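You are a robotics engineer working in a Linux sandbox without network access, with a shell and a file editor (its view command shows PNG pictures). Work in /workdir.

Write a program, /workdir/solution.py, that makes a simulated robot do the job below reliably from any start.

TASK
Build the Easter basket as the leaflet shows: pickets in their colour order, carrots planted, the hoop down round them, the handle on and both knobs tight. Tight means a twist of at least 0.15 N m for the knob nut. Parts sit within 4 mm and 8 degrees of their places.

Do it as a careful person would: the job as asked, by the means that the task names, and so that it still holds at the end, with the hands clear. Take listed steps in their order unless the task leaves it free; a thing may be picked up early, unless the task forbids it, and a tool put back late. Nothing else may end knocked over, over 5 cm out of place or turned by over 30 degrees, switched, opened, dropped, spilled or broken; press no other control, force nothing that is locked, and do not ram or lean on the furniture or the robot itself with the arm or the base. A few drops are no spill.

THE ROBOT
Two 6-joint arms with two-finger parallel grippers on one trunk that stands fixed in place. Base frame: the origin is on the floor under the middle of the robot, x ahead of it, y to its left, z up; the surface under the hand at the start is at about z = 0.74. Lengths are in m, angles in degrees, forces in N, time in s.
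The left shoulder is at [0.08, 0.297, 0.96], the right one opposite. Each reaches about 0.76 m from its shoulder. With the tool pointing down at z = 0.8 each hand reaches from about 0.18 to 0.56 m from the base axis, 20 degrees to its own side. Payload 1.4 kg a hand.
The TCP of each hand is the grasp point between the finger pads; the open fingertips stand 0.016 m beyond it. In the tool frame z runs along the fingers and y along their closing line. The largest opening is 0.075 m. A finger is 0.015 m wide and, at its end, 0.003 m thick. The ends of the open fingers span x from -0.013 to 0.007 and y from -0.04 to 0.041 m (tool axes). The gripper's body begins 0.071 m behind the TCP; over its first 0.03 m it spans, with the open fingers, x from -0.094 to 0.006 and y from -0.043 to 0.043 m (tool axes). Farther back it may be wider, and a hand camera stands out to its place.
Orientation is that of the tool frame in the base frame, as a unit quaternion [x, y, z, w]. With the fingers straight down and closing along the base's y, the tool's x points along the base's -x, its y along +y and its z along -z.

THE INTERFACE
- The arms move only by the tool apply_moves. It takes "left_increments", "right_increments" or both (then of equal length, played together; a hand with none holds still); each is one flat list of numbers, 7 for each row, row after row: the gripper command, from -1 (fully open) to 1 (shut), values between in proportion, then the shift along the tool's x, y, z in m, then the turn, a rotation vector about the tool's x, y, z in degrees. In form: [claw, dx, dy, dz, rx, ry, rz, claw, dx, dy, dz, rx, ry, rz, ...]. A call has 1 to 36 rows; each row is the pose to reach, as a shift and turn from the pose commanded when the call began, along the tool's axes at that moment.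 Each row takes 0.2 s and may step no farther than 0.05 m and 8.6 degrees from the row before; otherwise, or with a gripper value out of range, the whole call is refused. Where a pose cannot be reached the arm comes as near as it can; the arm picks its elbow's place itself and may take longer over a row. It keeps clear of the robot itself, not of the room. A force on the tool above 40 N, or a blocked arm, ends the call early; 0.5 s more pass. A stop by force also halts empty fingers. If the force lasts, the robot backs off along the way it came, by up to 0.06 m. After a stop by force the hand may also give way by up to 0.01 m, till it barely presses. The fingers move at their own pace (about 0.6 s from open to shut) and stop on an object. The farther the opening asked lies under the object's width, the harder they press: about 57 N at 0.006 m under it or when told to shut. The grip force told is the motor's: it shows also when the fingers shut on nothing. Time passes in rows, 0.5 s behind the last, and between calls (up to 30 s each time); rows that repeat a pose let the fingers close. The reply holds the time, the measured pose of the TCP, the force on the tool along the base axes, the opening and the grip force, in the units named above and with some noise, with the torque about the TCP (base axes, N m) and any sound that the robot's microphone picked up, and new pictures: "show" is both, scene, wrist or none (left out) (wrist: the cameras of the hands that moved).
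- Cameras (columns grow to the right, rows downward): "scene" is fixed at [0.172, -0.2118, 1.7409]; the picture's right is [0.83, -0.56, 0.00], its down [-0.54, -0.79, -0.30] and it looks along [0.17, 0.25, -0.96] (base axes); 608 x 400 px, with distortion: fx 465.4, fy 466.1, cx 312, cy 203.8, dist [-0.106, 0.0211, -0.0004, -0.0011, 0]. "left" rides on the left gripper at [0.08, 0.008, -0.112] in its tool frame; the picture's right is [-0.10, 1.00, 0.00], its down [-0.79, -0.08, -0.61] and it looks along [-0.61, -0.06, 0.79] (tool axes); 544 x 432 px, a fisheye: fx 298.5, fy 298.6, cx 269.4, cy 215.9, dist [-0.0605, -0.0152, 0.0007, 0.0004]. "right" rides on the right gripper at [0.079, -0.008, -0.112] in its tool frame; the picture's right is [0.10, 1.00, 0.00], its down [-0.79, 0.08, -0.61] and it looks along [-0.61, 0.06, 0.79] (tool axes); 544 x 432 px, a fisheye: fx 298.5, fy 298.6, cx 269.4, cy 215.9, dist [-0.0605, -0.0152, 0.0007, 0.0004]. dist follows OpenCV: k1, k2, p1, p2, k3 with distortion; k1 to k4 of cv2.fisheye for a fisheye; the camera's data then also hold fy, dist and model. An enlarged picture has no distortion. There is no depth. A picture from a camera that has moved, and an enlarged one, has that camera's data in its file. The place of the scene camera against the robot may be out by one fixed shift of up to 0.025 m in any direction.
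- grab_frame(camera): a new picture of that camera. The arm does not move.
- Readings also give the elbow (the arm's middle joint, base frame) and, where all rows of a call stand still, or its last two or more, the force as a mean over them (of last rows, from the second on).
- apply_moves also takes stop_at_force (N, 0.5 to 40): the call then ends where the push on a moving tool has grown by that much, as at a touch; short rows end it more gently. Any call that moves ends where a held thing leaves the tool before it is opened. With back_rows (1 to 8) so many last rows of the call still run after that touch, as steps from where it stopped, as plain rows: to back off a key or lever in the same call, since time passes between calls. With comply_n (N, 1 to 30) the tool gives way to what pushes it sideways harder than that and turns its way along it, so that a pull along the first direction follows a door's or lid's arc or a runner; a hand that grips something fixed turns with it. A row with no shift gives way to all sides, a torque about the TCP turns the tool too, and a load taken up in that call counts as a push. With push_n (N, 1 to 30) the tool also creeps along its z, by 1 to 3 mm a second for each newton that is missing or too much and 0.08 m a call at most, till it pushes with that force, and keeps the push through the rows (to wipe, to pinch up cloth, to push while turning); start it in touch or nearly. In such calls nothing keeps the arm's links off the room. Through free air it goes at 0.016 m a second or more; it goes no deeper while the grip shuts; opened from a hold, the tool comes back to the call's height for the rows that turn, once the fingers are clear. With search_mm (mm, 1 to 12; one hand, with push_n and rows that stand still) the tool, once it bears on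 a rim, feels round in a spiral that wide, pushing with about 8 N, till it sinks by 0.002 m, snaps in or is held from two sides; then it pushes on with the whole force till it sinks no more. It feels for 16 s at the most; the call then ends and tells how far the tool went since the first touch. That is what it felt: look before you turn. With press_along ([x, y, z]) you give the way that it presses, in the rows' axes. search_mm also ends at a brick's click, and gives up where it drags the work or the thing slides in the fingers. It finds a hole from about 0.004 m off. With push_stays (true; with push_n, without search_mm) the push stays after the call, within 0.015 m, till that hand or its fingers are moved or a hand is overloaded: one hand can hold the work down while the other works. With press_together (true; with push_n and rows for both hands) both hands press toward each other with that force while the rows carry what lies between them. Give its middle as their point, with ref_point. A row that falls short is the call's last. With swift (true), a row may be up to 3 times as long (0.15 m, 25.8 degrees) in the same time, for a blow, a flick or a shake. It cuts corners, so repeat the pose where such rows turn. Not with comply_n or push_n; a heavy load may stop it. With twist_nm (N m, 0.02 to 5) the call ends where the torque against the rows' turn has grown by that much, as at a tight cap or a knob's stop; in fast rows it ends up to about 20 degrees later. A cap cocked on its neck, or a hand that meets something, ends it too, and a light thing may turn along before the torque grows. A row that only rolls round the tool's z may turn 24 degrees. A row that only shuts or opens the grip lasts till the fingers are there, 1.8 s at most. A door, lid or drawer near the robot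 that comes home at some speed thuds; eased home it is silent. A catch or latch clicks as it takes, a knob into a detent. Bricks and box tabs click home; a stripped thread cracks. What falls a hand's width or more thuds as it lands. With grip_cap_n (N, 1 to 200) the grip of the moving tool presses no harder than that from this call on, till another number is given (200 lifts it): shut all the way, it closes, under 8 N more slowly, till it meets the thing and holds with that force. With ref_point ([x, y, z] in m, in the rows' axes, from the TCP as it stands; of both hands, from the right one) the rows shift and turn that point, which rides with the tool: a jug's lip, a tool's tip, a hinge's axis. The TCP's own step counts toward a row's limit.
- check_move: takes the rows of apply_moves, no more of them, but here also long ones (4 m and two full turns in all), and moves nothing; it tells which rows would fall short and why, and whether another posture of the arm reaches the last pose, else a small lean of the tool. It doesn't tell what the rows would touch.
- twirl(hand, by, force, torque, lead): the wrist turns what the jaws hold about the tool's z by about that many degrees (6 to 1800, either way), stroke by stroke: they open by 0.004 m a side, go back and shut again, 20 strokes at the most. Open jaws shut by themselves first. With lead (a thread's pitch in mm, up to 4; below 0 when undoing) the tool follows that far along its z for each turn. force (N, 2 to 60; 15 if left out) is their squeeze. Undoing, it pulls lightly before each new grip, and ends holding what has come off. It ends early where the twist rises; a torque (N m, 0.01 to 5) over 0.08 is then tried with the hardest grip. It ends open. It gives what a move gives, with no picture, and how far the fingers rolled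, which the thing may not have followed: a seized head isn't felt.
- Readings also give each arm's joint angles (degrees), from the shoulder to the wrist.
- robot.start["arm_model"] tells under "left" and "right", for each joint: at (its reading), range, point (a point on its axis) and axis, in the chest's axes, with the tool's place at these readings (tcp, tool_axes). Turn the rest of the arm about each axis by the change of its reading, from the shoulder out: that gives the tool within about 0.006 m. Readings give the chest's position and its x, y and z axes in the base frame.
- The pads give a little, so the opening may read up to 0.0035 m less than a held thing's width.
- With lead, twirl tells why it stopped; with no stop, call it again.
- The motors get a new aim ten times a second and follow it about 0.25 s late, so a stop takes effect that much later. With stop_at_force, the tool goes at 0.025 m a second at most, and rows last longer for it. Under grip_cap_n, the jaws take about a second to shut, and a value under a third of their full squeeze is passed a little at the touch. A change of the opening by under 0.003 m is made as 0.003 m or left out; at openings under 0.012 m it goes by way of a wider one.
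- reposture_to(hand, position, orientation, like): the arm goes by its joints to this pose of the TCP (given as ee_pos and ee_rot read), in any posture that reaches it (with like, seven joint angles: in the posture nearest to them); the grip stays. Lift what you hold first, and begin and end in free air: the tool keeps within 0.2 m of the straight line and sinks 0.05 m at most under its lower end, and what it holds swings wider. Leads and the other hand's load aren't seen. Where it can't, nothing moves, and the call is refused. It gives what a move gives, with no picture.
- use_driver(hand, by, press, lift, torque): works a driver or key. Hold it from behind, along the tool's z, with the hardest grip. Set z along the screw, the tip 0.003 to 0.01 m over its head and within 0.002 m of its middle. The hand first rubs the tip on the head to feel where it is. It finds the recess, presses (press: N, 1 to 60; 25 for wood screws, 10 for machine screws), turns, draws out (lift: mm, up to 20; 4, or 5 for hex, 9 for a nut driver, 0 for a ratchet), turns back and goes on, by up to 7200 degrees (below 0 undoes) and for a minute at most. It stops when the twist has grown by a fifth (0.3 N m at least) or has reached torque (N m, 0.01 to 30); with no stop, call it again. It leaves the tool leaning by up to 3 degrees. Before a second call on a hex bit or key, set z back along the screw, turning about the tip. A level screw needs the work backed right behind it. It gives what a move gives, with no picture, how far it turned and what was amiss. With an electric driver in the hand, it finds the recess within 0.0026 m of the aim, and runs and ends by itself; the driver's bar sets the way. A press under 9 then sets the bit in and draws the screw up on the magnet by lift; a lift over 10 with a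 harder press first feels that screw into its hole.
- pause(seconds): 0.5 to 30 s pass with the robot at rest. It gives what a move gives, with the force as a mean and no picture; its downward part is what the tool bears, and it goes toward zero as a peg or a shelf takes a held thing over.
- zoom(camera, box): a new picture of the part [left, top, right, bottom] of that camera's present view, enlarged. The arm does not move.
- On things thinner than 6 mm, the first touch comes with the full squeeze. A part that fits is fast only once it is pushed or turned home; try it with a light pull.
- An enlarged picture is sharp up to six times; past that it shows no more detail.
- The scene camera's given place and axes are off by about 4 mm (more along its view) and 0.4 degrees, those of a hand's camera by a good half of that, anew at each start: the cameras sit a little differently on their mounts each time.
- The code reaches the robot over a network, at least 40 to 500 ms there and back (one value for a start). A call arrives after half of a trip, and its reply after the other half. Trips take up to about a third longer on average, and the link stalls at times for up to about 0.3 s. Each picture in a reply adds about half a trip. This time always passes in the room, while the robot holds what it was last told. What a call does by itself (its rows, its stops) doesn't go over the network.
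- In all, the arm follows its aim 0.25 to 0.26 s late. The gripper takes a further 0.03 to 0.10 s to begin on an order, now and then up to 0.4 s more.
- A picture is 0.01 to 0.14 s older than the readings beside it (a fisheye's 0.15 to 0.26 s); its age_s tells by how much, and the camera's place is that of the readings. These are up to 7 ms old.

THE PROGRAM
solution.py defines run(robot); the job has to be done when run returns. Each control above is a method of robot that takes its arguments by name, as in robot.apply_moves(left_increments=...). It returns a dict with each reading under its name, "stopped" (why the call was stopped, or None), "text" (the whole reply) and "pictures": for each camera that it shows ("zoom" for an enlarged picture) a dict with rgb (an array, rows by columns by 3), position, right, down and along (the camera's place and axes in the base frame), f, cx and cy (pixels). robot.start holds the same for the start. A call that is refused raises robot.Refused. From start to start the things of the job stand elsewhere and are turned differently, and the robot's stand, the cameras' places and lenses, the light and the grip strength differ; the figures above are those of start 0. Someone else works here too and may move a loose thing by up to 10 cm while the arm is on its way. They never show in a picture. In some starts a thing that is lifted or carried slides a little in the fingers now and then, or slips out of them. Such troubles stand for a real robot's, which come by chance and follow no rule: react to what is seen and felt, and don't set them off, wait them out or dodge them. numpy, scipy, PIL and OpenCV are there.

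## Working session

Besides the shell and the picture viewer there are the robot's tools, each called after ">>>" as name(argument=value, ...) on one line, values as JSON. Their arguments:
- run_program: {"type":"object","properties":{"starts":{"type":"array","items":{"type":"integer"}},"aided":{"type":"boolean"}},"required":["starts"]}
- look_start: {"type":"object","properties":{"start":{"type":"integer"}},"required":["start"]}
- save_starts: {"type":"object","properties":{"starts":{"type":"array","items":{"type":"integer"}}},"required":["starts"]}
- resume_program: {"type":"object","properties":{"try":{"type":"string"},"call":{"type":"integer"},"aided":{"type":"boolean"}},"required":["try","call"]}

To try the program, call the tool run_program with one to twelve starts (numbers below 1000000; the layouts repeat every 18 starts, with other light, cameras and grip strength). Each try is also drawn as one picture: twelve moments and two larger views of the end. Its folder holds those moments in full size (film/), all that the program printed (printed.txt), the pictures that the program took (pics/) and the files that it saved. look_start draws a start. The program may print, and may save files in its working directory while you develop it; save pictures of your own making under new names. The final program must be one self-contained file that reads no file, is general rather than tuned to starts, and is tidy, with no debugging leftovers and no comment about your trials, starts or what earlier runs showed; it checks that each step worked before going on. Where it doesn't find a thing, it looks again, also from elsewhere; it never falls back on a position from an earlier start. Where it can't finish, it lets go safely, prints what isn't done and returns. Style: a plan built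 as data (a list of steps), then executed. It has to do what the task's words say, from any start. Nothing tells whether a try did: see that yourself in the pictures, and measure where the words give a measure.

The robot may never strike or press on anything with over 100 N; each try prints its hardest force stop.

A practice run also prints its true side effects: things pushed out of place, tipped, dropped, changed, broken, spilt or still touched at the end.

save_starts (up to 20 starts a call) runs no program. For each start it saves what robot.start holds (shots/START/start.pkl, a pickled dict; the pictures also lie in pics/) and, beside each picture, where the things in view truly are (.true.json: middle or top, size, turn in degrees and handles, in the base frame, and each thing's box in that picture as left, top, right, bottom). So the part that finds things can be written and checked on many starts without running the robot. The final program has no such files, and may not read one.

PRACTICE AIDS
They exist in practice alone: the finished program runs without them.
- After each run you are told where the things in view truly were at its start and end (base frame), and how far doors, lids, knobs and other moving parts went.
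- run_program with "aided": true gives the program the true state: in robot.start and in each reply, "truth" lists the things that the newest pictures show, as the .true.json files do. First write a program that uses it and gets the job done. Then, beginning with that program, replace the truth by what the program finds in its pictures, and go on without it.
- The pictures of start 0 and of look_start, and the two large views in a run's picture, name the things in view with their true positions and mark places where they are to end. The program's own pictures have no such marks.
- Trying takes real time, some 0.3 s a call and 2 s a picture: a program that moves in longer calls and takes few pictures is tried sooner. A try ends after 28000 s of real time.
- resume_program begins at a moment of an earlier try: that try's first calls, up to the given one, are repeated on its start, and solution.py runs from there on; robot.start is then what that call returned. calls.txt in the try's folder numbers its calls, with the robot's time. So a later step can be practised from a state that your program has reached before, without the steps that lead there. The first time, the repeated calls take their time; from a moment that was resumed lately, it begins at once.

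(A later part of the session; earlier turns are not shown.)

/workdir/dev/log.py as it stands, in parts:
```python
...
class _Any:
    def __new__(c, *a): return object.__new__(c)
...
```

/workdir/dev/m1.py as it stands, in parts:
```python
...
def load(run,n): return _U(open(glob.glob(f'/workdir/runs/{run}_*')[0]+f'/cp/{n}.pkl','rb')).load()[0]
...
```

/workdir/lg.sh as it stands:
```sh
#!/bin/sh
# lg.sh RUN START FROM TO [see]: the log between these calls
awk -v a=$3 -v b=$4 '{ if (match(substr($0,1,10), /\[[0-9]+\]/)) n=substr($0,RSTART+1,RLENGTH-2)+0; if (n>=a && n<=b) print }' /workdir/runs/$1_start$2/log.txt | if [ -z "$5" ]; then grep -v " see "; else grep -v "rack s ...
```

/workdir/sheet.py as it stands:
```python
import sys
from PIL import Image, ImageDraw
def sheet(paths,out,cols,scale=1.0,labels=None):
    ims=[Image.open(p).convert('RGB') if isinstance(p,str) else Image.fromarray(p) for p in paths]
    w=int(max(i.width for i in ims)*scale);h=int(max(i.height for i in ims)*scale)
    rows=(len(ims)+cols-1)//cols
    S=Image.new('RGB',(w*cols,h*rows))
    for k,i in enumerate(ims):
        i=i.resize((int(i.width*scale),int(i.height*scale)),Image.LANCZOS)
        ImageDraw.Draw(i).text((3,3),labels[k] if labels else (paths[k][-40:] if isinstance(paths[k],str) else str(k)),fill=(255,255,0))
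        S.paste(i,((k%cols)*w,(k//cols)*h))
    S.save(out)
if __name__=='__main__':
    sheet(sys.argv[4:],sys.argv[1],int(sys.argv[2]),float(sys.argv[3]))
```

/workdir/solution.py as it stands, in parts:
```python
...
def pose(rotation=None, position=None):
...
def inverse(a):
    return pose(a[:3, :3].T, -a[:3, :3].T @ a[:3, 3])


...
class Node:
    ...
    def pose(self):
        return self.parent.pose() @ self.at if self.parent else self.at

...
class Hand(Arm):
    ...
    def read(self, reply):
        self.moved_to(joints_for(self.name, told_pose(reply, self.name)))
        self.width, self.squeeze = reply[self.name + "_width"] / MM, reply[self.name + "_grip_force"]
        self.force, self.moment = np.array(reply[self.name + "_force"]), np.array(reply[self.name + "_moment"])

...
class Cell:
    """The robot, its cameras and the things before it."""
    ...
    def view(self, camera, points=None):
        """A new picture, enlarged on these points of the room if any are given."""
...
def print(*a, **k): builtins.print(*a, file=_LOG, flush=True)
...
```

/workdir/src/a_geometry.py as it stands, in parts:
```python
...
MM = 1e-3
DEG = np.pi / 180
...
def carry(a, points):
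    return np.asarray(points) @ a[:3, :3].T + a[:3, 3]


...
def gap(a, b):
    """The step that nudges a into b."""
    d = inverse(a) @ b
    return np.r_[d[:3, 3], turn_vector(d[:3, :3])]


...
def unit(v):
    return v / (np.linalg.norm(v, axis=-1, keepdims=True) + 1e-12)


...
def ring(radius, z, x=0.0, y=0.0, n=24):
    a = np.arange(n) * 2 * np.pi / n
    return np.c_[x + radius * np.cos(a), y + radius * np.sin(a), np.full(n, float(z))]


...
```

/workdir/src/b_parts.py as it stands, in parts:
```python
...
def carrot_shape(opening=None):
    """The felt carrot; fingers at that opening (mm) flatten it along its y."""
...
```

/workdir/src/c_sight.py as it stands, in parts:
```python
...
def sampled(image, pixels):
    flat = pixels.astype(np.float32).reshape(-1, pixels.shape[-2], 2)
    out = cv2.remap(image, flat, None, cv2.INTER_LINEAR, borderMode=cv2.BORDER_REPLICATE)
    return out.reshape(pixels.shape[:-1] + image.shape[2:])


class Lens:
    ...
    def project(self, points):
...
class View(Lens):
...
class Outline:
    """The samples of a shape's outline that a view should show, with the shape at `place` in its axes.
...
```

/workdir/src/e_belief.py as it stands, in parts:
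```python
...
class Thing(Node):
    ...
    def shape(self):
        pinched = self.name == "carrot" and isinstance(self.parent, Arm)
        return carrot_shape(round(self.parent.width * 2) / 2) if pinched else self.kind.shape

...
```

>>> resume_program(try="036_start0", call=42)

```text
start 0: the program ran to its end; ended at 177 s after 59 calls; force stops 0; side effects: none; picture: runs/040_start0/film.png
truly, at the start (base frame, m): basket base middle [0.502, -0.021, 0.816], turned 167.0 degrees; pink picket middle [0.472, 0.298, 0.791], turned -92.0 degrees; yellow picket middle [0.426, 0.248, 0.791], turned -92.0 degrees; blue picket middle [0.384, 0.301, 0.791], turned -92.0 degrees; lilac picket middle [0.516, 0.297, 0.791], turned -92.0 degrees; lilac picket middle [0.47, 0.246, 0.791], turned -92.0 degrees; blue picket middle [0.428, 0.3, 0.791], turned -92.0 degrees; yellow picket middle [0.382, 0.249, 0.791], turned -92.0 degrees; pink picket middle [0.514, 0.245, 0.791], turned -92.0 degrees; felt carrot middle [0.264, 0.226, 0.798], turned -96.0 degrees; felt carrot middle [0.258, 0.171, 0.798], turned -96.0 degrees; felt carrot middle [0.253, 0.115, 0.798], turned -96.0 degrees; basket hoop middle [0.487, -0.214, 0.747], turned -142.0 degrees; basket handle middle [0.332, -0.064, 0.757], turned 73.0 degrees; knob nut middle [0.299, -0.285, 0.752], turned -61.0 degrees; knob nut middle [0.382, 0.107, 0.752], turned 103.0 degrees
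truly, at the end (base frame, m): basket base middle [0.502, -0.021, 0.816], turned 167.0 degrees; pink picket middle [0.472, 0.298, 0.791], turned -92.0 degrees; lilac picket middle [0.539, -0.074, 0.791], turned -12.0 degrees; pink picket middle [0.514, 0.245, 0.791], turned -92.0 degrees; felt carrot middle [0.264, 0.226, 0.798], turned -96.0 degrees; felt carrot middle [0.258, 0.171, 0.798], turned -96.0 degrees; felt carrot middle [0.253, 0.115, 0.798], turned -96.0 degrees; basket hoop middle [0.487, -0.214, 0.747], turned -142.0 degrees; basket handle middle [0.332, -0.064, 0.757], turned 73.0 degrees; knob nut middle [0.299, -0.285, 0.752], turned -61.0 degrees; knob nut middle [0.382, 0.107, 0.752], turned 103.0 degrees; leaflet middle [0.759, -0.044, 0.873], turned -86.0 degrees; dark swift arm middle [0.423, -0.41, 0.749], turned 0.0 degrees; pale swift arm middle [0.423, -0.345, 0.749], turned 0.0 degrees; picket holder middle [0.449, 0.273, 0.75], turned -92.0 degrees; carrot holder middle [0.258, 0.171, 0.75], turned -96.0 degrees
```

```bash
cd /workdir; sed 's/  */ /g' runs/040_start0/log.txt
```

```text
[43] t79 l travel [ 0.5 -0.05 0.96] err [ 0.1 -0.4 1.5 -0.3 -0.1 -0.2] F [-5.4 4.9 -3. ] M [-0.02 -0.05 0.04] w 19.1 0.0
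4 rows down [ -1.36 -0.25 -32.37 0.22 -0.98 0.21 -0.31 -0.46] sd [0.32 0.52 0.68 0.04 0.2 0.35 0.16 0.04]
 up [ 0.28 -0.75 5.45 0.16 1.4 -1.75 1.32 -0.49] sd [0.35 0.36 0.93 0.03 0.23 0.33 0.21 0.04]
4 rows hold 4 down [ -1.16 0.91 -33.05 0.11 -0.83 -0.18 -0.15 -0.4 ] sd [0.39 0.21 1.17 0.02 0.24 0.38 0.3 0.04]
 up [ 0.3 -0.01 6.97 0.08 1.96 -2.51 1.73 -0.4 ] sd [0.29 0.37 0.78 0.02 0.35 0.66 0.4 0.01]
12 rows down [ -1.06 0.63 -33.07 0.13 -0.89 -0.09 -0.15 -0.44] sd [0.92 0.46 0.86 0.08 0.2 0.5 0.22 0.06]
 up [ 0.58 0.43 6.05 0.03 1.89 -2.56 1.75 -0.37] sd [0.56 0.53 0.72 0.04 0.58 1.24 0.66 0.02]
still
[ 1.38 -0.15 7.17 0.02 0.92 -0.47 0.62 -0.38]
[ 1.38 -0.15 7.17 0.04 1.25 -1.12 1.05 -0.44]
[ 1.38 -0.15 7.17 0.04 1.25 -1.12 1.05 -0.44]
[ 1.38 -0.15 7.17 0.04 1.25 -1.12 1.05 -0.44]
down
[ -0.52 1.75 -28.13 -0.02 -0.7 -0.45 0.02 -0.33]
[ -0.12 1.75 -28.33 -0.05 -0.93 0.16 -0.35 -0.32]
[ -0.12 1.35 -28.63 0. -0.93 0.29 -0.39 -0.39]
[ -0.82 1.25 -31.53 0.02 -0.94 -0.05 -0.23 -0.27]
[ -0.92 1.25 -31.73 0.03 -0.98 0.2 -0.45 -0.27]
[ -0.82 -0.15 -31.23 0.14 -1.08 0.66 -0.57 -0.34]
[ -0.92 0.85 -34.03 0.08 -0.91 -0.04 -0.19 -0.35]
[ -0.92 0.95 -34.33 0.05 -1.12 0.55 -0.66 -0.29]
[ -0.22 0.45 -34.73 0.08 -1.19 0.74 -0.59 -0.4 ]
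[ -0.92 0.55 -36.93 0.11 -1.02 0.2 -0.32 -0.36]
[ -0.72 0.85 -37.43 0.07 -1.04 0.34 -0.44 -0.35]
[ -0.62 0.65 -37.53 0.1 -1.02 0.47 -0.49 -0.41]
side
[ 3.38 3.15 -34.93 0.27 -0.8 0.52 -0.36 -0.47]
[ 3.78 3.95 -34.53 0.23 -0.7 0.44 -0.37 -0.48]
[ 3.78 3.95 -34.73 0.29 -0.67 0.34 -0.31 -0.51]
[ 3.88 4.05 -34.73 0.33 -0.66 0.32 -0.3 -0.53]
[ 3.88 4.15 -34.73 0.37 -0.62 0.24 -0.27 -0.55]
[ 3.88 4.15 -34.73 0.43 -0.6 0.21 -0.27 -0.58]
[ 3.88 4.25 -34.73 0.47 -0.55 0.12 -0.23 -0.6 ]
[ 3.98 4.25 -34.63 0.52 -0.57 0.19 -0.28 -0.63]
[ 4.58 5.25 -34.43 0.43 -0.66 0.43 -0.52 -0.53]
[ 5.18 6.25 -34.73 0.36 -0.53 0.13 -0.33 -0.5 ]
```

```bash
cd /workdir; ./lg.sh 036 11 32 40 | cut -c1-110; echo; ./lg.sh 036 8 86 95 | cut -c1-110; echo; ./lg.sh 036 3 277 297 | cut -c1-110; echo;  ./lg.sh 036 2 240 247 | cut -c1-110; echo;  ./lg.sh 036 4 260 265 | cut -c1-110
```

```text
[33] t60 l glide z112.3 err [-1.9 0.8 3.1 -0.2 0. 0.1] F [-3.5 1.7 0.5] w 4.2 50.8
[35] t62 l glide z91.4 err [0.3 -0.5 1.4 -0. 0.1 -0.1] F [-1.3 1.3 1.1] w 4.2 50.5
[36] t64 l glide z84.4 err [1.1 -0. 8.1 -0. -0.2 0.2] F [3. -1.9 0.8] w 4.2 50.2
[37] t66 l glide z115.4 err [-1.4 -0.2 -9.1 -0.4 0.7 0.5] F [1.3 -0.3 -1.6] w 4.2 50.5
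Trying again: the lilac picket stops short of its seat.
CHECKPOINT 37 fitted 0 real 64
== LOWER left lilac picket base [0.584 -0.012 0.747]
[38] t68 l travel [0.581 -0.013 0.855] err [1.4 -0.5 -3.6 -0.2 0.1 0.1] F [1.6 -0.5 -0.8] w 4.2 50.2
[40] t69 l glide z112.4 err [-3.1 0.5 -6.1 -0.4 0.7 0.2] F [-3.6 3. -0.7] w 4.2 51.0

[86] t144 l travel [0.423 -0.022 0.858] err [0.6 -1.7 0.8 -0.1 -0.3 -0.2] F [1.8 -0.6 0.7] w 4.2 58.6
[88] t147 l glide z109.1 err [-1.4 1.2 -3.8 0.5 0.3 0.] F [6.4 -4.6 0.4] w 4.2 59.3
[90] t148 l glide z88.1 err [-1. 1.2 1.9 0. -0.1 -0.1] F [-3.2 2.8 -0.3] w 4.2 59.3
[91] t150 l glide z81.1 err [-1. 1.1 7.2 0.1 -0.1 -0.2] F [-3.1 2.9 4.6] w 4.2 59.0
[92] t152 l glide z112.1 err [-0.6 0.5 -4.1 0.5 0.3 -0.1] F [-2.5 1.5 -0.9] w 4.2 59.3
Trying again: the lilac picket stops short of its seat.
CHECKPOINT 92 fitted 0 real 154
== LOWER left lilac picket base [0.423 -0.024 0.746]
[93] t154 l travel [0.423 -0.018 0.852] err [-0.6 0.3 -3.1 0.5 0.2 -0.2] F [3.2 -2.4 -0.1] w 4.2 59.3
[95] t156 l glide z111.4 err [-0.4 0.7 -1.7 0.3 0.4 -0.1] F [4.3 -3.7 0.4] w 4.2 59.2

[277] t510 l glide z83.2 err [2.1 0.2 4.5 -0.2 -0.2 -0.3] F [-0.2 -0.5 2.3] w 12.6 25.0
 BLOCKED 1 [0.2 -2.4 0.] aim [-0.1 0.1 0.]
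[278] t512 l glide z104.2 err [-0.3 0.4 -0.9 -0.3 0.4 0.5] F [2.4 -2.8 -2.5] w 12.6 24.6
[280] t515 l glide z83.2 err [-1.2 -0.2 4.3 -0.1 0.2 0.9] F [-0.5 -4.8 5.] w 12.6 25.2
[281] t517 l glide z76.2 err [1.4 -0.1 10.3 0. -1.1 0.3] F [-1.9 0.1 5.3] w 12.6 25.3
[282] t519 l glide z107.2 err [0.4 -0. -1.9 -0.1 0.2 0.2] F [0. -0.5 -1.4] w 12.6 24.5
Trying again: the carrot stops short of its seat.
CHECKPOINT 282 fitted 6 real 500
== LOWER left carrot base [0.421 -0.036 0.747]
[283] t521 l travel [0.411 -0.038 0.847] err [1.8 -0. -1.2 -0.2 -0.2 -0.2] F [1.7 -2.7 -0.5] w 12.6 24.5
[285] t523 l glide z106.3 err [1.1 0.5 -1.2 0. 0.3 0.2] F [2.2 -2.7 -1.3] w 12.6 24.5
[287] t526 l glide z85.2 err [-0. -0.5 2.2 0.1 -0. 0.] F [0.1 -0.3 2.] w 12.6 24.3
[288] t528 l glide z78.2 err [0.1 -0.5 8.5 0.2 -0.3 -0.1] F [-0.8 1.1 5.1] w 12.6 24.5
[289] t530 l glide z109.2 err [-0.1 1.6 -2.1 -0.2 -0.1 0.3] F [-0.4 0.6 -2.3] w 12.6 24.2
Trying again: the carrot stops short of its seat.
CHECKPOINT 289 fitted 6 real 512
== LOWER left carrot base [0.421 -0.036 0.747]
[290] t532 l travel [0.408 -0.039 0.849] err [0.5 0.5 1.4 -0.3 0.1 0.2] F [-0.1 -1. -0.3] w 12.6 23.9
[292] t534 l glide z105.9 err [0.6 0.1 -0.3 -0. 0. 0.] F [1.3 -0.8 1.3] w 12.6 24.4
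[294] t537 l glide z85.1 err [0.3 -1.3 2.9 -0.3 -0.3 0.4] F [-0.9 -0.7 2.5] w 12.6 24.3
[295] t538 l glide z78.1 err [0.5 -1.5 9.3 -0.2 -0.3 0.5] F [-1.3 -0.7 5.1] w 12.6 24.5
[296] t541 l glide z109.1 err [-0.6 0.5 -2.7 -0.5 0.1 0.6] F [0. 0. -1.1] w 12.6 24.5
Trying again: the carrot stops short of its seat.
== LOWER left carrot base [0.421 -0.036 0.747]
[297] t542 l travel [0.407 -0.039 0.849] err [0.5 -0.7 -2.4 -0.2 -0. 0.3] F [0.4 -2.2 -1.4] w 12.6 24.8

[240] t454 r glide z99.7 err [-2.6 -1.9 -4.3 -0.5 0.8 0.2] F [0.7 -0.5 -1.5] w 13.2 16.7
[241] t459 l travel [0.277 -0.055 0.91] err [0.1 1. 0.7 -0.1 -0.1 -0.1] F [0. -1.6 1.3] w 75.0 0.1
[244] t462 r glide z80.5 err [-2.4 -3.1 3.3 -0.2 0.6 0.1] F [2.5 1.1 1.4] w 13.2 16.7
[245] t464 r glide z73.5 err [-1.1 -1.8 9.5 -0.1 0.5 0.5] F [0.4 -0.7 9.5] w 13.2 16.3
[246] t467 r glide z104.5 err [-1. -0.6 -2.6 -0.2 0.2 0.] F [-0.4 -0.5 -2.1] w 13.2 16.8
Trying again: the carrot stops short of its seat.
CHECKPOINT 246 fitted 6 real 442
Trying again: no way to bring the carrot.
CHECKPOINT 246 fitted 6 real 443
Trying again: no way to bring the carrot.
[247] t473 l travel [0.25 0.45 1.] err [1.9 0.8 0.3 0.1 -0.3 0.1] F [0.3 -0.8 -1.5] w 75.0 0.0
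== LOWER right carrot carrot rack [0.224 0.03 0.747]

[261] t402 l glide z80.7 err [1.2 -0.9 5.1 -0.1 -0.4 0.3] F [-1.1 0.2 4.5] w 13.1 15.3
 BLOCKED 10 [-3.1 0.3 0.] aim [-0.5 0.3 0.]
[262] t403 l glide z96.7 err [-2.6 1.2 -1.5 -0.2 0.1 0.4] F [0.1 0.1 -2.4] w 13.1 15.4
[263] t405 l glide z80.7 err [-1.1 1.7 3.6 -0.2 0. 0.7] F [-2.4 0.5 11.6] w 13.1 15.4
[264] t407 l glide z73.0 err [0.3 -2.9 10.1 0.4 0. 2.5] F [-4.1 -0.3 22.2] w 13.1 15.5
[265] t409 l glide z104.7 err [-3.4 3.8 -0.4 -0.3 -0. 1.1] F [-0.2 -0.8 -2.3] w 13.1 15.2
Trying again: the carrot stops short of its seat.
CHECKPOINT 265 fitted 6 real 408
Trying again: no way to bring the carrot.
CHECKPOINT 265 fitted 6 real 408
Trying again: no way to bring the carrot.
CHECKPOINT 265 fitted 6 real 408
Trying again: no way to bring the carrot.
```

```bash
cd /workdir; ls runs/036_start3/film | tr '\n' ' '; python3 sheet.py v/a.png 3 0.62 runs/036_start3/ov/{291,293}.jpg runs/036_start2/ov/{242,243}.jpg runs/036_start8/ov/089.jpg runs/036_start11/ov/034.jpg;  ./lg.sh 036 3 284 293 see | grep see;  ./lg.sh 036 2 242 243 see | grep see; ./lg.sh 036 8 87 96 see | grep "see.*lilac"; ./lg.sh 036 11 34 41 see | grep "see.*lilac"
```

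```text
00_0s.png 01_26s.png 02_50s.png 03_75s.png 04_105s.png 05_141s.png 06_190s.png 07_246s.png 08_314s.png 09_390s.png 10_484s.png 11_569s.png  [284] see l base share 0.93/0.94 n 355 moved [0.5 -0.4 -0.5 0. -0.2 0.2]
 [284] see l carrot share 0.98/0.98 n 69 moved [1. 0.1 -1.5 0.3 1. 0.]
 [284] see l knob nut share 1.00/1.00 n 24 moved [0.2 -0.1 0.1 -0. -0. 0.]
 [286] see l base share 0.95/0.95 n 117 moved [-0.1 -0. 0.6 -0.2 0. 0.1]
 [286] see l carrot share 0.83/0.95 n 43 moved [-0. 0.3 0.1 -0. -0. -0.]
 [286] see l carrot share 0.85/0.95 n 40 moved [-6.6 0.8 3.7 0.2 1.3 0.7]
 [291] see l base share 0.92/0.93 n 351 moved [0. -0.4 -0.8 0. -0.2 0.]
 [291] see l carrot share 0.96/0.97 n 69 moved [-0.2 -0.1 0. 0.1 0.9 -0.]
 [291] see l knob nut share 1.00/1.00 n 21 moved [-0.1 -0.3 0.1 -0. -0. -0.]
 [293] see l base share 0.92/0.92 n 122 moved [0.2 0.4 0.5 -0.1 -0. -0.1]
 [293] see l carrot share 0.83/0.95 n 43 moved [0.1 0.1 -0. -0.1 -0.5 -0.]
 [293] see l carrot share 0.82/0.93 n 41 moved [-6.5 0.6 3.3 0.1 1.8 0.7]
 [242] see l base share 0.96/0.96 n 159 moved [0.3 -0.9 2.4 -0.2 0.1 -0.2]
 [242] see l carrot share 0.89/0.97 n 70 moved [3.6 1.2 -8.7 0.4 0.2 -0.]
 [243] see r base share 0.93/0.93 n 36 moved [0.4 2.4 0.7 0.2 -0. 0.4]
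 [243] see r carrot share 0.79/0.97 n 35 moved [0. -0.1 0.2 0.6 -0.1 -0.]
 [243] see r carrot share 0.86/0.98 n 33 moved [-3.8 -0.3 6.4 -0.5 6.3 0.8]
 [87] see l lilac picket share 0.87/0.87 n 60 moved [0.2 0.5 -0.1 0.4 -0.2 -0.1]
 [89] see l lilac picket share 0.99/0.99 n 30 moved [-1. -0.9 -1.1 -0.6 1.3 0.5]
 [94] see l lilac picket share 0.97/0.97 n 52 moved [3. 0.2 -2.2 0.1 -1.2 0.]
 [96] see l lilac picket share 1.00/1.00 n 37 moved [-2.4 -0. -0.1 -0. 1.9 -0.]
 [34] see l lilac picket share 1.00/1.00 n 30 moved [-0.1 0. 0. 0.1 0. 0.]
 [39] see l lilac picket share 0.96/0.96 n 58 moved [0. 0.3 -0.1 0.1 -0.1 0.]
 [41] see l lilac picket share 1.00/1.00 n 34 moved [-0.1 0.1 0. 0.1 -0. 0.]
```

View /workdir/v/a.png

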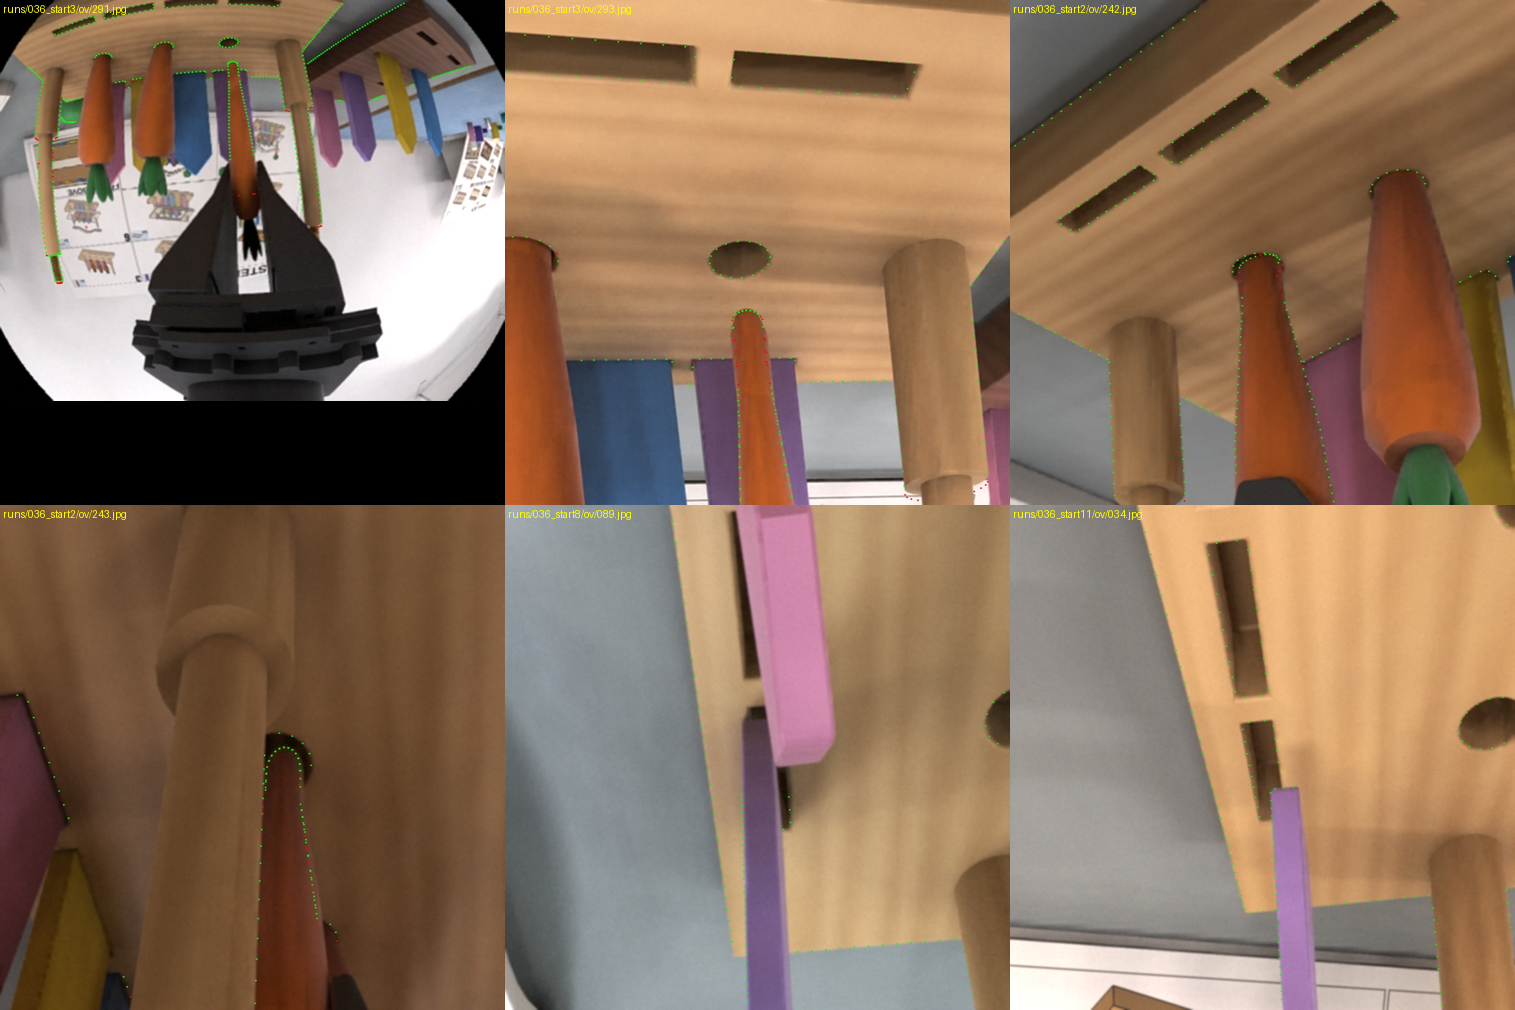

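```bash
cd /workdir; for a in "3 168 174" "3 190 196" "4 155 161" "11 166 172" "11 233 239"; do ./lg.sh 036 $a see | grep -E "miss|see . carrot|glide" | cut -c1-90; echo; done; grep -h -A0 "FITTED.*carrot\|worst" runs/036_start*/log.txt | sed 's/  */ /g; s/FITTED (.carrot., array(//' | tr '\n' ' '
```

```text
[168] t316 l glide z93.1 err [-0.4 1.7 -3.5 -0.1 0.2 0.1] F [0.2 -0.5 -2.4] w 12.7 25.4
[169] t318 l glide z77.1 err [0.5 0.6 1.3 0. -0.1 0.1] F [0.2 -0.9 1.9] w 12.7 24.9
[170] t320 l glide z70.1 err [0.2 1.1 6.2 -0.3 -0.3 0.1] F [0. 0.2 4.2] w 12.7 24.7
 miss [1.1 -0.7 3.2 0.4 0.]
[173] t325 l glide z120.4 err [0.5 -0.9 -0.6 -0.1 -0.1 0.1] F [2.5 -2.8 -0.3] w 36.7 0.0
 [174] see l carrot share 0.94/0.94 n 73 moved [0.9 -0.3 1.6 -3.3 3.7 0.]

 [190] see l carrot share 0.93/0.93 n 43 moved [0.1 0. -0.1 -0.1 0.6 -0.]
[191] t352 l glide z77.9 err [-0.6 1.1 1.5 -0.2 -0.2 0.] F [-1. 0.4 1.5] w 12.8 22.9
[192] t354 l glide z70.9 err [-0.5 -1.2 2.4 0.2 -0.1 0.1] F [-2.6 3.8 1.3] w 12.8 23.2
 miss [-1.3 0.5 -0.6 0.1 -0.]
[195] t359 l glide z117.2 err [1.6 0.3 0. 0.1 -0.1 -0.] F [2.6 -2.4 -0.4] w 36.8 0.0
 [196] see l carrot share 0.95/0.95 n 74 moved [1. 0.2 1.2 0.2 1.1 -0.]

 [155] see l carrot share 0.94/0.95 n 52 moved [2.2 -0.4 -0.8 -0.3 -0.2 0.]
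[156] t236 l glide z81.2 err [-0.1 0.7 0.8 -0.2 -0.3 0.] F [2.5 -0.9 0.2] w 13.4 17.0
[157] t237 l glide z74.2 err [0.7 -0.1 3. 0.2 -0.2 0.1] F [0.2 -0.4 3.1] w 13.4 16.9
 miss [-0. 1.1 0. 0.3 -0.]
[160] t242 l glide z140.0 err [-1.4 0.7 1.6 -0.1 -0. 0.2] F [-8.9 6. -1.3] w 36.5 0.1
 [161] see l carrot share 0.89/0.89 n 76 moved [-1.4 0.4 -0.6 1.3 3. -0.]

[166] t279 l glide z96.4 err [-1.4 1.9 -3.5 -0.1 0.3 0.4] F [-0.2 -0.3 -2.6] w 12.7 22.4
[167] t281 l glide z80.4 err [0.3 -0.2 1. -0.1 -0.1 -0.1] F [0.9 0.2 2.6] w 12.7 22.5
[168] t283 l glide z73.4 err [-0.5 0.2 6.2 0. -0. 0.1] F [-0.7 -0.5 3.7] w 12.7 22.9
 miss [-0.5 0.3 3.2 0. -0.]
[171] t288 l glide z122.3 err [0.9 -0.7 -1.5 -0.2 0.2 -0.1] F [3.4 -1.9 -0.7] w 36.8 0.1
 [172] see l carrot share 0.96/0.96 n 76 moved [0.9 0.1 1.9 3.6 4.4 -0.]

 [233] see l carrot share 0.98/0.98 n 19 moved [0.1 -0.1 -0. -0.1 0.1 -0.]
[234] t392 l glide z81.7 err [-0.3 -1.2 1.1 -0.1 0.1 0.1] F [1.3 0.9 0.6] w 12.5 23.1
[235] t393 l glide z74.7 err [0.2 -0.7 2.5 0. -0. 0.2] F [0.8 -1.4 4.] w 12.5 23.6
 miss [0.3 -0.7 -0.5 0.1 -0.]
[238] t399 l glide z139.8 err [0.5 0.3 -1.5 -0.5 0.1 -0.] F [2. -2.1 -1.] w 36.4 0.1
 [239] see l carrot share 0.92/0.92 n 33 moved [-0.5 -1.3 -0. -0.9 2.7 0.]

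 worst [0.2 0.5 0.4 3. 0.8] -- [0.5, 0.4, 0.5, 0.1, 0. ])) -- [-0.1, -0.3, 3.5, 4.3, 0. ])) -- [-0.1, -0.2, 0.1, 0.4, -0. ])) -- [-0.1, 0.4, -0.1, 1.4, -0. ])) --  worst [0.5 0.5 0.5 2.9 0.7] --  worst [0.8 0.4 4.4 3.4 0.8] -- [ 0., 0., 0., 0., -0.])) --  worst [0.8 0.4 2.4 3.4 0.8] --  worst [0.3 0.3 0.5 3.4 0.6] -- [ 0.4, 0.3, 1.1, 0.3, -0. ])) -- [ 0.3, -0.5, -1.7, 5.3, -0. ])) -- [-0.1, -0.6, -0.1, 0.7, -0. ])) --  worst [0.8 1. 3.8 5. 0.3] -- [-0.1, -0.3, -0.1, 0.7, -0. ])) --  worst [0.9 0.9 3.7 4.3 0.3] --  worst [0.9 0.3 0.5 0.4 0.4] -- [-0. , 0.2, 2.7, 2.1, -0. ])) -- [-0.2, 1. , 3. , 5.1, -0. ])) -- [-0.4, 0.3, 2.8, 2.2, -0. ])) --  worst [0.9 4. 7.6 7.2 0.8] --  worst [0.8 0.5 0.6 2.9 1.5] -- [-0.2, -0.5, 0.8, 1.4, 0. ])) -- [0.2, 0.2, 2.7, 7.3, 0. ])) --  worst [0.4 0.4 0.4 0.4 0.8] -- [-0.5, 0. , 2.5, 3.7, -0. ])) -- [ 0.6, 0.2, -0.1, 1.6, 0. ])) 
```

```bash
cd /workdir; ./lg.sh 036 0 136 147 see | grep -E "see . carrot" | cut -c1-90; ./lg.sh 036 3 130 160 see | grep -E "see . carrot|TAKE" | cut -c1-90 | head -14; python3 - <<'E'
import cv2,numpy as np
a=[cv2.imread(f'/workdir/runs/{p}.jpg') for p in ('036_start0/ov/141','036_start0/ov/143','036_start3/ov/174')]
a[2]=cv2.resize(a[2][0:330,250:560],None,fx=2.4,fy=2.4,interpolation=cv2.INTER_CUBIC)
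a=[cv2.resize(x,None,fx=760/x.shape[0],fy=760/x.shape[0]) for x in a]
a[0]=a[0][:,180:580];a[1]=a[1][:,180:580]
cv2.imwrite('/workdir/v/a.png',np.hstack(a))
E
```

```text
 [137] see l carrot share 0.94/0.97 n 68 moved [-0. -0.1 0.9 0. -1.1 -0.]
 [139] see l carrot share 0.94/0.96 n 69 moved [-0.2 0. 0.4 0.2 0.3 -0.]
 [141] see l carrot share 0.92/0.96 n 68 moved [0.9 -0. 0.7 -0. -0.6 0.]
 [143] see l carrot share 0.93/0.95 n 69 moved [0.7 -0. 0.7 0. -0.1 0.]
 [147] see l carrot share 0.86/0.95 n 49 moved [-2.2 -0.3 2.3 -0.3 1.2 0.]
 [134] see r carrot share 0.85/0.94 n 72 moved [5.2 -3.8 -6.7 -0.8 5.9 0.]
 [134] see r carrot share 0.92/0.97 n 69 moved [5.9 -4.5 -5.8 -3.4 3.8 -0.4]
 [135] see l carrot share 0.91/0.92 n 52 moved [-1.7 0.9 -2.4 1.2 0.8 -0.]
 [142] see r carrot share 0.90/0.91 n 66 moved [5.1 -0.2 -3.1 0.1 0.7 -0.1]
 [143] see l carrot share 0.92/0.93 n 50 moved [-0.3 -0. -0.4 0.1 0.1 -0.]
 [149] see l carrot share 0.96/0.97 n 74 moved [0.1 0.6 1.1 0.5 1.3 0.]
== TAKE left carrot tilt 40 [0.252 0.005 0.747]
 [152] see l carrot share 1.00/1.00 n 74 moved [-0.4 -0. 1.5 -1.4 -1.9 -0.]
 [154] see l carrot share 0.93/0.94 n 75 moved [0.6 -0.2 -1. -0.9 -1.7 0.]
 [156] see l carrot share 0.96/0.97 n 75 moved [0.4 -0.2 -0.1 0. -0.1 0.]
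 [159] see l carrot share 0.97/0.98 n 65 moved [-5. 1.8 1.8 1.4 2.3 -0.]
```

View /workdir/v/a.png

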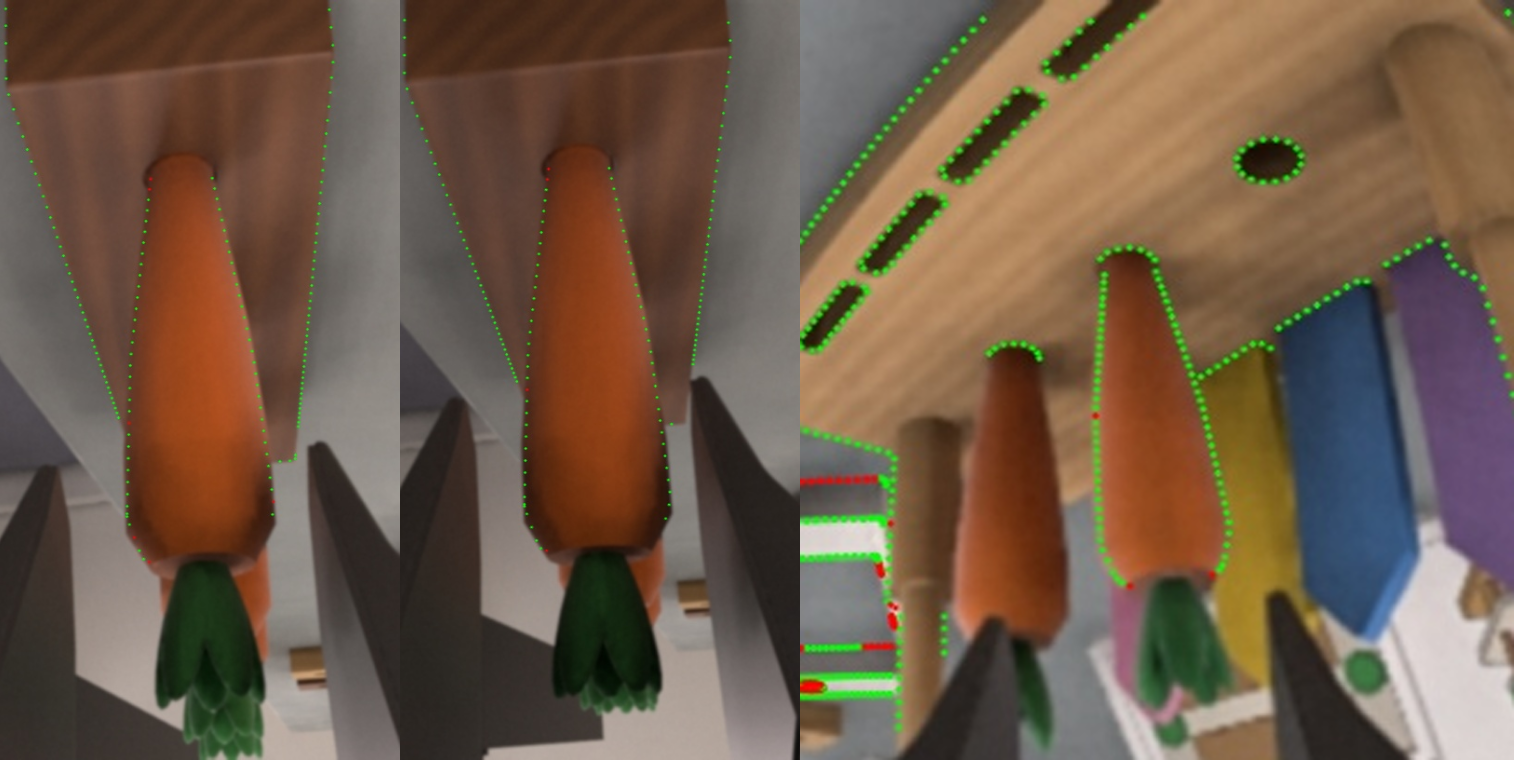

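```bash
cd /workdir; cat > dev/replay.py <<'E'
"""replay.py NNN_startS until [hook.py] [solution]: run a solution (default: the run's own) on the recorded replies of that run (in /tmp/rp)"""
import sys,glob,pickle,os,shutil
d=f'/workdir/runs/{sys.argv[1]}'; f=open(d+'/rec.pkl','rb'); until=int(sys.argv[2]); hook=open(sys.argv[3]).read() if len(sys.argv)>3 and sys.argv[3]!='-' else ''
src=open(sys.argv[4] if len(sys.argv)>4 else d+'/solution.py').read()
w='/tmp/rp/'+os.path.basename(d); shutil.rmtree(w,ignore_errors=True); os.makedirs(w); os.chdir(w)
import types; m=types.ModuleType('sol'); sys.modules['sol']=m; G=m.__dict__; exec(compile(src,'solution.py','exec'),G)
class R:
    class Refused(Exception): pass
    start=pickle.load(f)[2]; n=0
    def __getattr__(s,name):
        def call(**kw):
            s.n+=1
            try: m,k,r=pickle.load(f)
            except EOFError: raise G['Enough']
            if m!=name or s.n>until: print('ended at',s.n,name,m); raise G['Enough']
            return r
        return call
G['checkpoint']=lambda job:None; G['RUN']=sys.argv[1]
exec(hook,G)
G['run'](R())
if 'finish' in G: G['finish']()
E
cat > dev/hk1.py <<'E'
OUT=[]; _m=Cell.measure
def measure(s, view, t):
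    r=_m(s, view, t)
    if t.name=='carrot' and view.camera!='scene' and (t.seat or isinstance(t.parent,Arm)):
        cam=inverse(s.cameras[view.camera].pose())
        OUT.append(dict(n=s.robot.n, view=dict(view.__dict__, _painted={}, _borders={}, im=None), seat=t.seat and cam@t.seat.pose(), host=t.parent.name, at=cam@t.pose(), hand=cam@s.hands[view.camera].pose(), w=s.hands[view.camera].width))
    return r
Cell.measure=measure
def finish(): pickle.dump(OUT,open(f'/tmp/car_{RUN}.pkl','wb'))
E
(python3 dev/replay.py 036_start0 205 dev/hk1.py & python3 dev/replay.py 036_start3 175 dev/hk1.py; wait; python3 dev/replay.py 036_start11 240 dev/hk1.py & python3 dev/replay.py 036_start4 200 dev/hk1.py; wait) 2>&1 | tail; python3 - <<'E'
import pickle,glob
for f in sorted(glob.glob('/tmp/car_*')): print(f,[(o['n'],o['host'][:4],int(o['view']['focal'][0])) for o in pickle.load(open(f,'rb')) if o['view']['model'] is None])
E
```

```text
ended at 206 apply_moves apply_moves
fitted 6 calls 206 real 41 busy 0
ended at 176 grab_frame grab_frame
fitted 5 calls 176 real 43 busy 0
ended at 201 zoom zoom
fitted 5 calls 201 real 39 busy 0
ended at 241 grab_frame grab_frame
fitted 6 calls 241 real 51 busy 0
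/tmp/car_036_start0.pkl [(141, 'carr', 702), (143, 'carr', 634), (147, 'left', 634), (151, 'left', 779), (154, 'left', 807), (159, 'left', 804), (166, 'left', 782), (173, 'left', 779), (185, 'carr', 705), (187, 'carr', 637), (191, 'left', 630), (195, 'left', 740)]
/tmp/car_036_start11.pkl [(151, 'carr', 714), (153, 'carr', 645), (157, 'left', 639), (161, 'left', 782), (164, 'left', 799), (178, 'base', 666), (180, 'base', 594), (183, 'left', 593), (187, 'left', 693), (190, 'left', 696), (204, 'carr', 927), (206, 'carr', 835), (209, 'left', 839), (213, 'left', 1010), (223, 'carr', 945), (225, 'carr', 827), (229, 'left', 829), (233, 'left', 1159)]
/tmp/car_036_start3.pkl [(115, 'carr', 691), (117, 'carr', 618), (121, 'left', 619), (125, 'left', 758), (128, 'left', 752), (134, 'left', 1546), (135, 'left', 694), (142, 'left', 1544), (143, 'left', 701), (154, 'carr', 696), (156, 'carr', 627), (159, 'left', 624), (163, 'left', 700), (166, 'left', 697)]
/tmp/car_036_start4.pkl [(128, 'carr', 973), (130, 'carr', 864), (133, 'left', 859), (137, 'left', 993), (140, 'left', 982), (146, 'left', 1561), (147, 'left', 980), (154, 'left', 1563), (155, 'left', 1002), (169, 'base', 642), (171, 'base', 579), (174, 'left', 576), (178, 'left', 707), (181, 'left', 708), (187, 'left', 1563), (188, 'left', 704), (199, 'carr', 968)]
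```

```bash
cd /workdir; cat > dev/k3.py <<'E'
import pickle,glob
exec(''.join(open(f).read() for f in sorted(glob.glob('/workdir/src/[a-g]_*.py'))))
def V(o):
    v=View.__new__(View); v.__dict__.update(o['view']); return v
def draw(o,place,shape,S=1.7):
    v=V(o); ol=Outline(v,shape,place,[],999); im=cv2.resize(np.clip(v.rgb*1.5,0,255).astype(np.uint8),None,fx=S,fy=S,interpolation=cv2.INTER_CUBIC)
    for p in ol.pixel: cv2.circle(im,tuple((((p+.5)*S-.5)*16).round().astype(int).tolist()),14,(0,255,255),-1,cv2.LINE_AA,4)
    for p in v.project(carry(place,np.vstack([ring(5,77),ring(9.5,77),ring(6,12.7)])*MM)): cv2.circle(im,tuple((((p+.5)*S-.5)*16).round().astype(int).tolist()),14,(255,255,255),-1,cv2.LINE_AA,4)
    c=int(ol.pixel[:,0].mean()*S); return np.pad(im,((0,0),(200,200),(0,0)))[:,c+200-125:c+200+125,::-1]
if __name__=='__main__':
    A=[];B=[]
    for s,n,m in ((0,143,147),(0,187,191),(11,153,157),(11,206,209),(3,117,121),(4,130,133)):
        O={o['n']:o for o in pickle.load(open(f'/tmp/car_036_start{s}.pkl','rb'))}; a,b=O[n],O[m]
        A.append(draw(a,a['seat'],carrot_shape()))
        off=inverse(a['seat'])@a['at']; print(s,n,(gap(a['seat'],a['at'])/np.r_[[MM]*3,[DEG]*3]).round(1))
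    cv2.imwrite('v/a.png',np.hstack(A))
E
python3 dev/k3.py
```

```text
0 143 [ 0.2 -0.   1.2  0.2 -1.6  0. ]
0 187 [ 0.1 -0.   1.1  0.1 -2.   0. ]
11 153 [-1.  -0.6  2.5  1.7 -2.3  0. ]
11 206 [ 0.3 -0.1  0.2 -1.1  0.3  0. ]
3 117 [ 0.8 -0.5  2.5 -0.3 -0.4  0. ]
4 130 [-0.1  0.2  0.5  0.9 -0.1  0. ]
```

View /workdir/v/a.png

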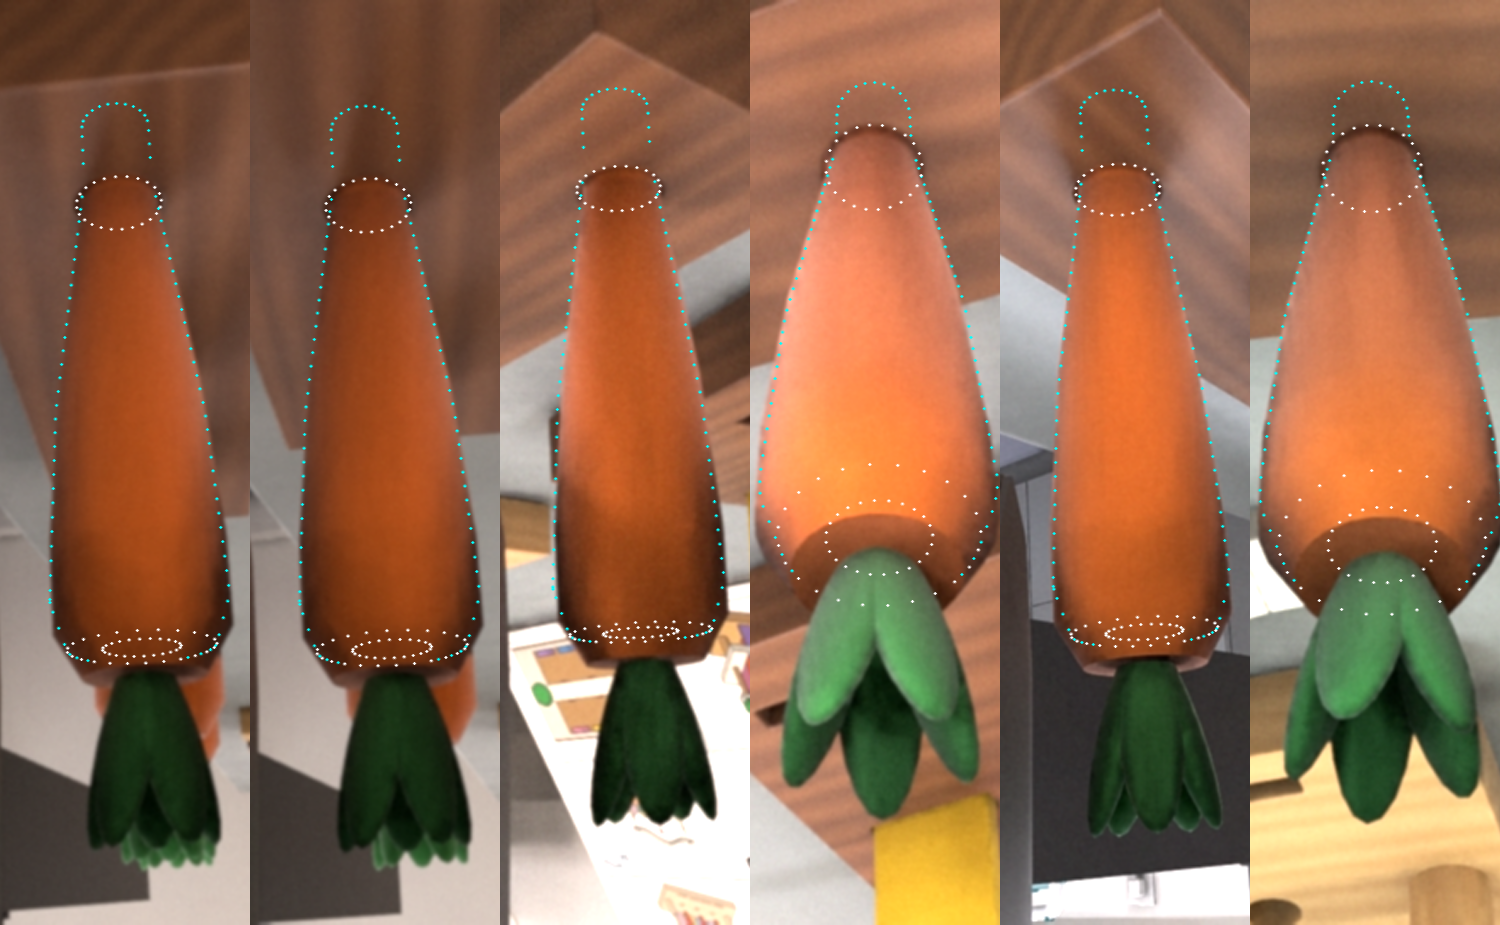

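```bash
cd /workdir; python3 - <<'E'
import json
for t in json.load(open('shots/0/pics/000_scene.true.json'))['things']:
    if 'carrot' in t['name']: print(t); break
E
cat > dev/k4.py <<'E'
exec(open('/workdir/dev/k3.py').read().split("if __name__")[0])
from scipy.optimize import minimize
D=[]
for s in (0,11,3,4):
    for o in pickle.load(open(f'/tmp/car_036_start{s}.pkl','rb')):
        if o['view']['model'] is None and o['host']=='carrot rack':
            v=V(o); g=np.sqrt(sum(cv2.Sobel(v.rgb,cv2.CV_32F,*d)**2 for d in((1,0),(0,1))).sum(-1)); D.append((o,v,g))
# silhouette radius at each height from the tangent rays
rows=[]
for o,v,g in D:
    P=o['seat']; eye=inverse(P)[:3,3]/MM; side=unit(np.cross(eye*(1,1,0),(0,0,1))); out=[]
    for z in range(14,84,3):
        w=[]
        for sg in (-1,1):
            r0=np.interp(z,(9,47,73,80),(4.8,10,11.5,9)); rs=r0+np.arange(-1.6,1.6,.04)
            val=sampled(g,v.project(carry(P,(np.outer(rs,side*sg)+(0,0,z))*MM))[None])[0]; w.append(rs[val.argmax()])
        out.append(np.mean(w))
    if eye[2]<115: rows.append(out)
    print(o['n'],'eye',np.hypot(*eye[:2]).round(),eye[2].round(),end='; ')
print(); print(dict(zip(range(14,84,3),np.median(rows,0).round(2).tolist())))
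E
python3 dev/k4.py
```

```text
{'name': 'felt carrot', 'centre': [0.264, 0.226, 0.798], 'size': [0.023, 0.023, 0.103], 'yaw': -96.0, 'tilt': 0, 'foot_top_z': [0.746, 0.849], 'box': [234, 150, 246, 172]}
141 eye 144.0 120.0; 143 eye 133.0 107.0; 185 eye 144.0 121.0; 187 eye 133.0 109.0; 151 eye 159.0 104.0; 153 eye 145.0 97.0; 204 eye 98.0 184.0; 206 eye 96.0 169.0; 223 eye 102.0 184.0; 225 eye 97.0 167.0; 115 eye 149.0 116.0; 117 eye 133.0 104.0; 154 eye 149.0 115.0; 156 eye 134.0 106.0; 128 eye 99.0 189.0; 130 eye 97.0 172.0; 199 eye 101.0 187.0; 
{14: 5.86, 17: 5.77, 20: 6.23, 23: 6.8, 26: 7.35, 29: 7.84, 32: 8.29, 35: 8.7, 38: 9.21, 41: 9.56, 44: 9.81, 47: 10.1, 50: 10.39, 53: 10.71, 56: 10.94, 59: 11.13, 62: 11.43, 65: 11.46, 68: 11.47, 71: 11.44, 74: 11.44, 77: 10.33, 80: 8.74, 83: 8.86}
```

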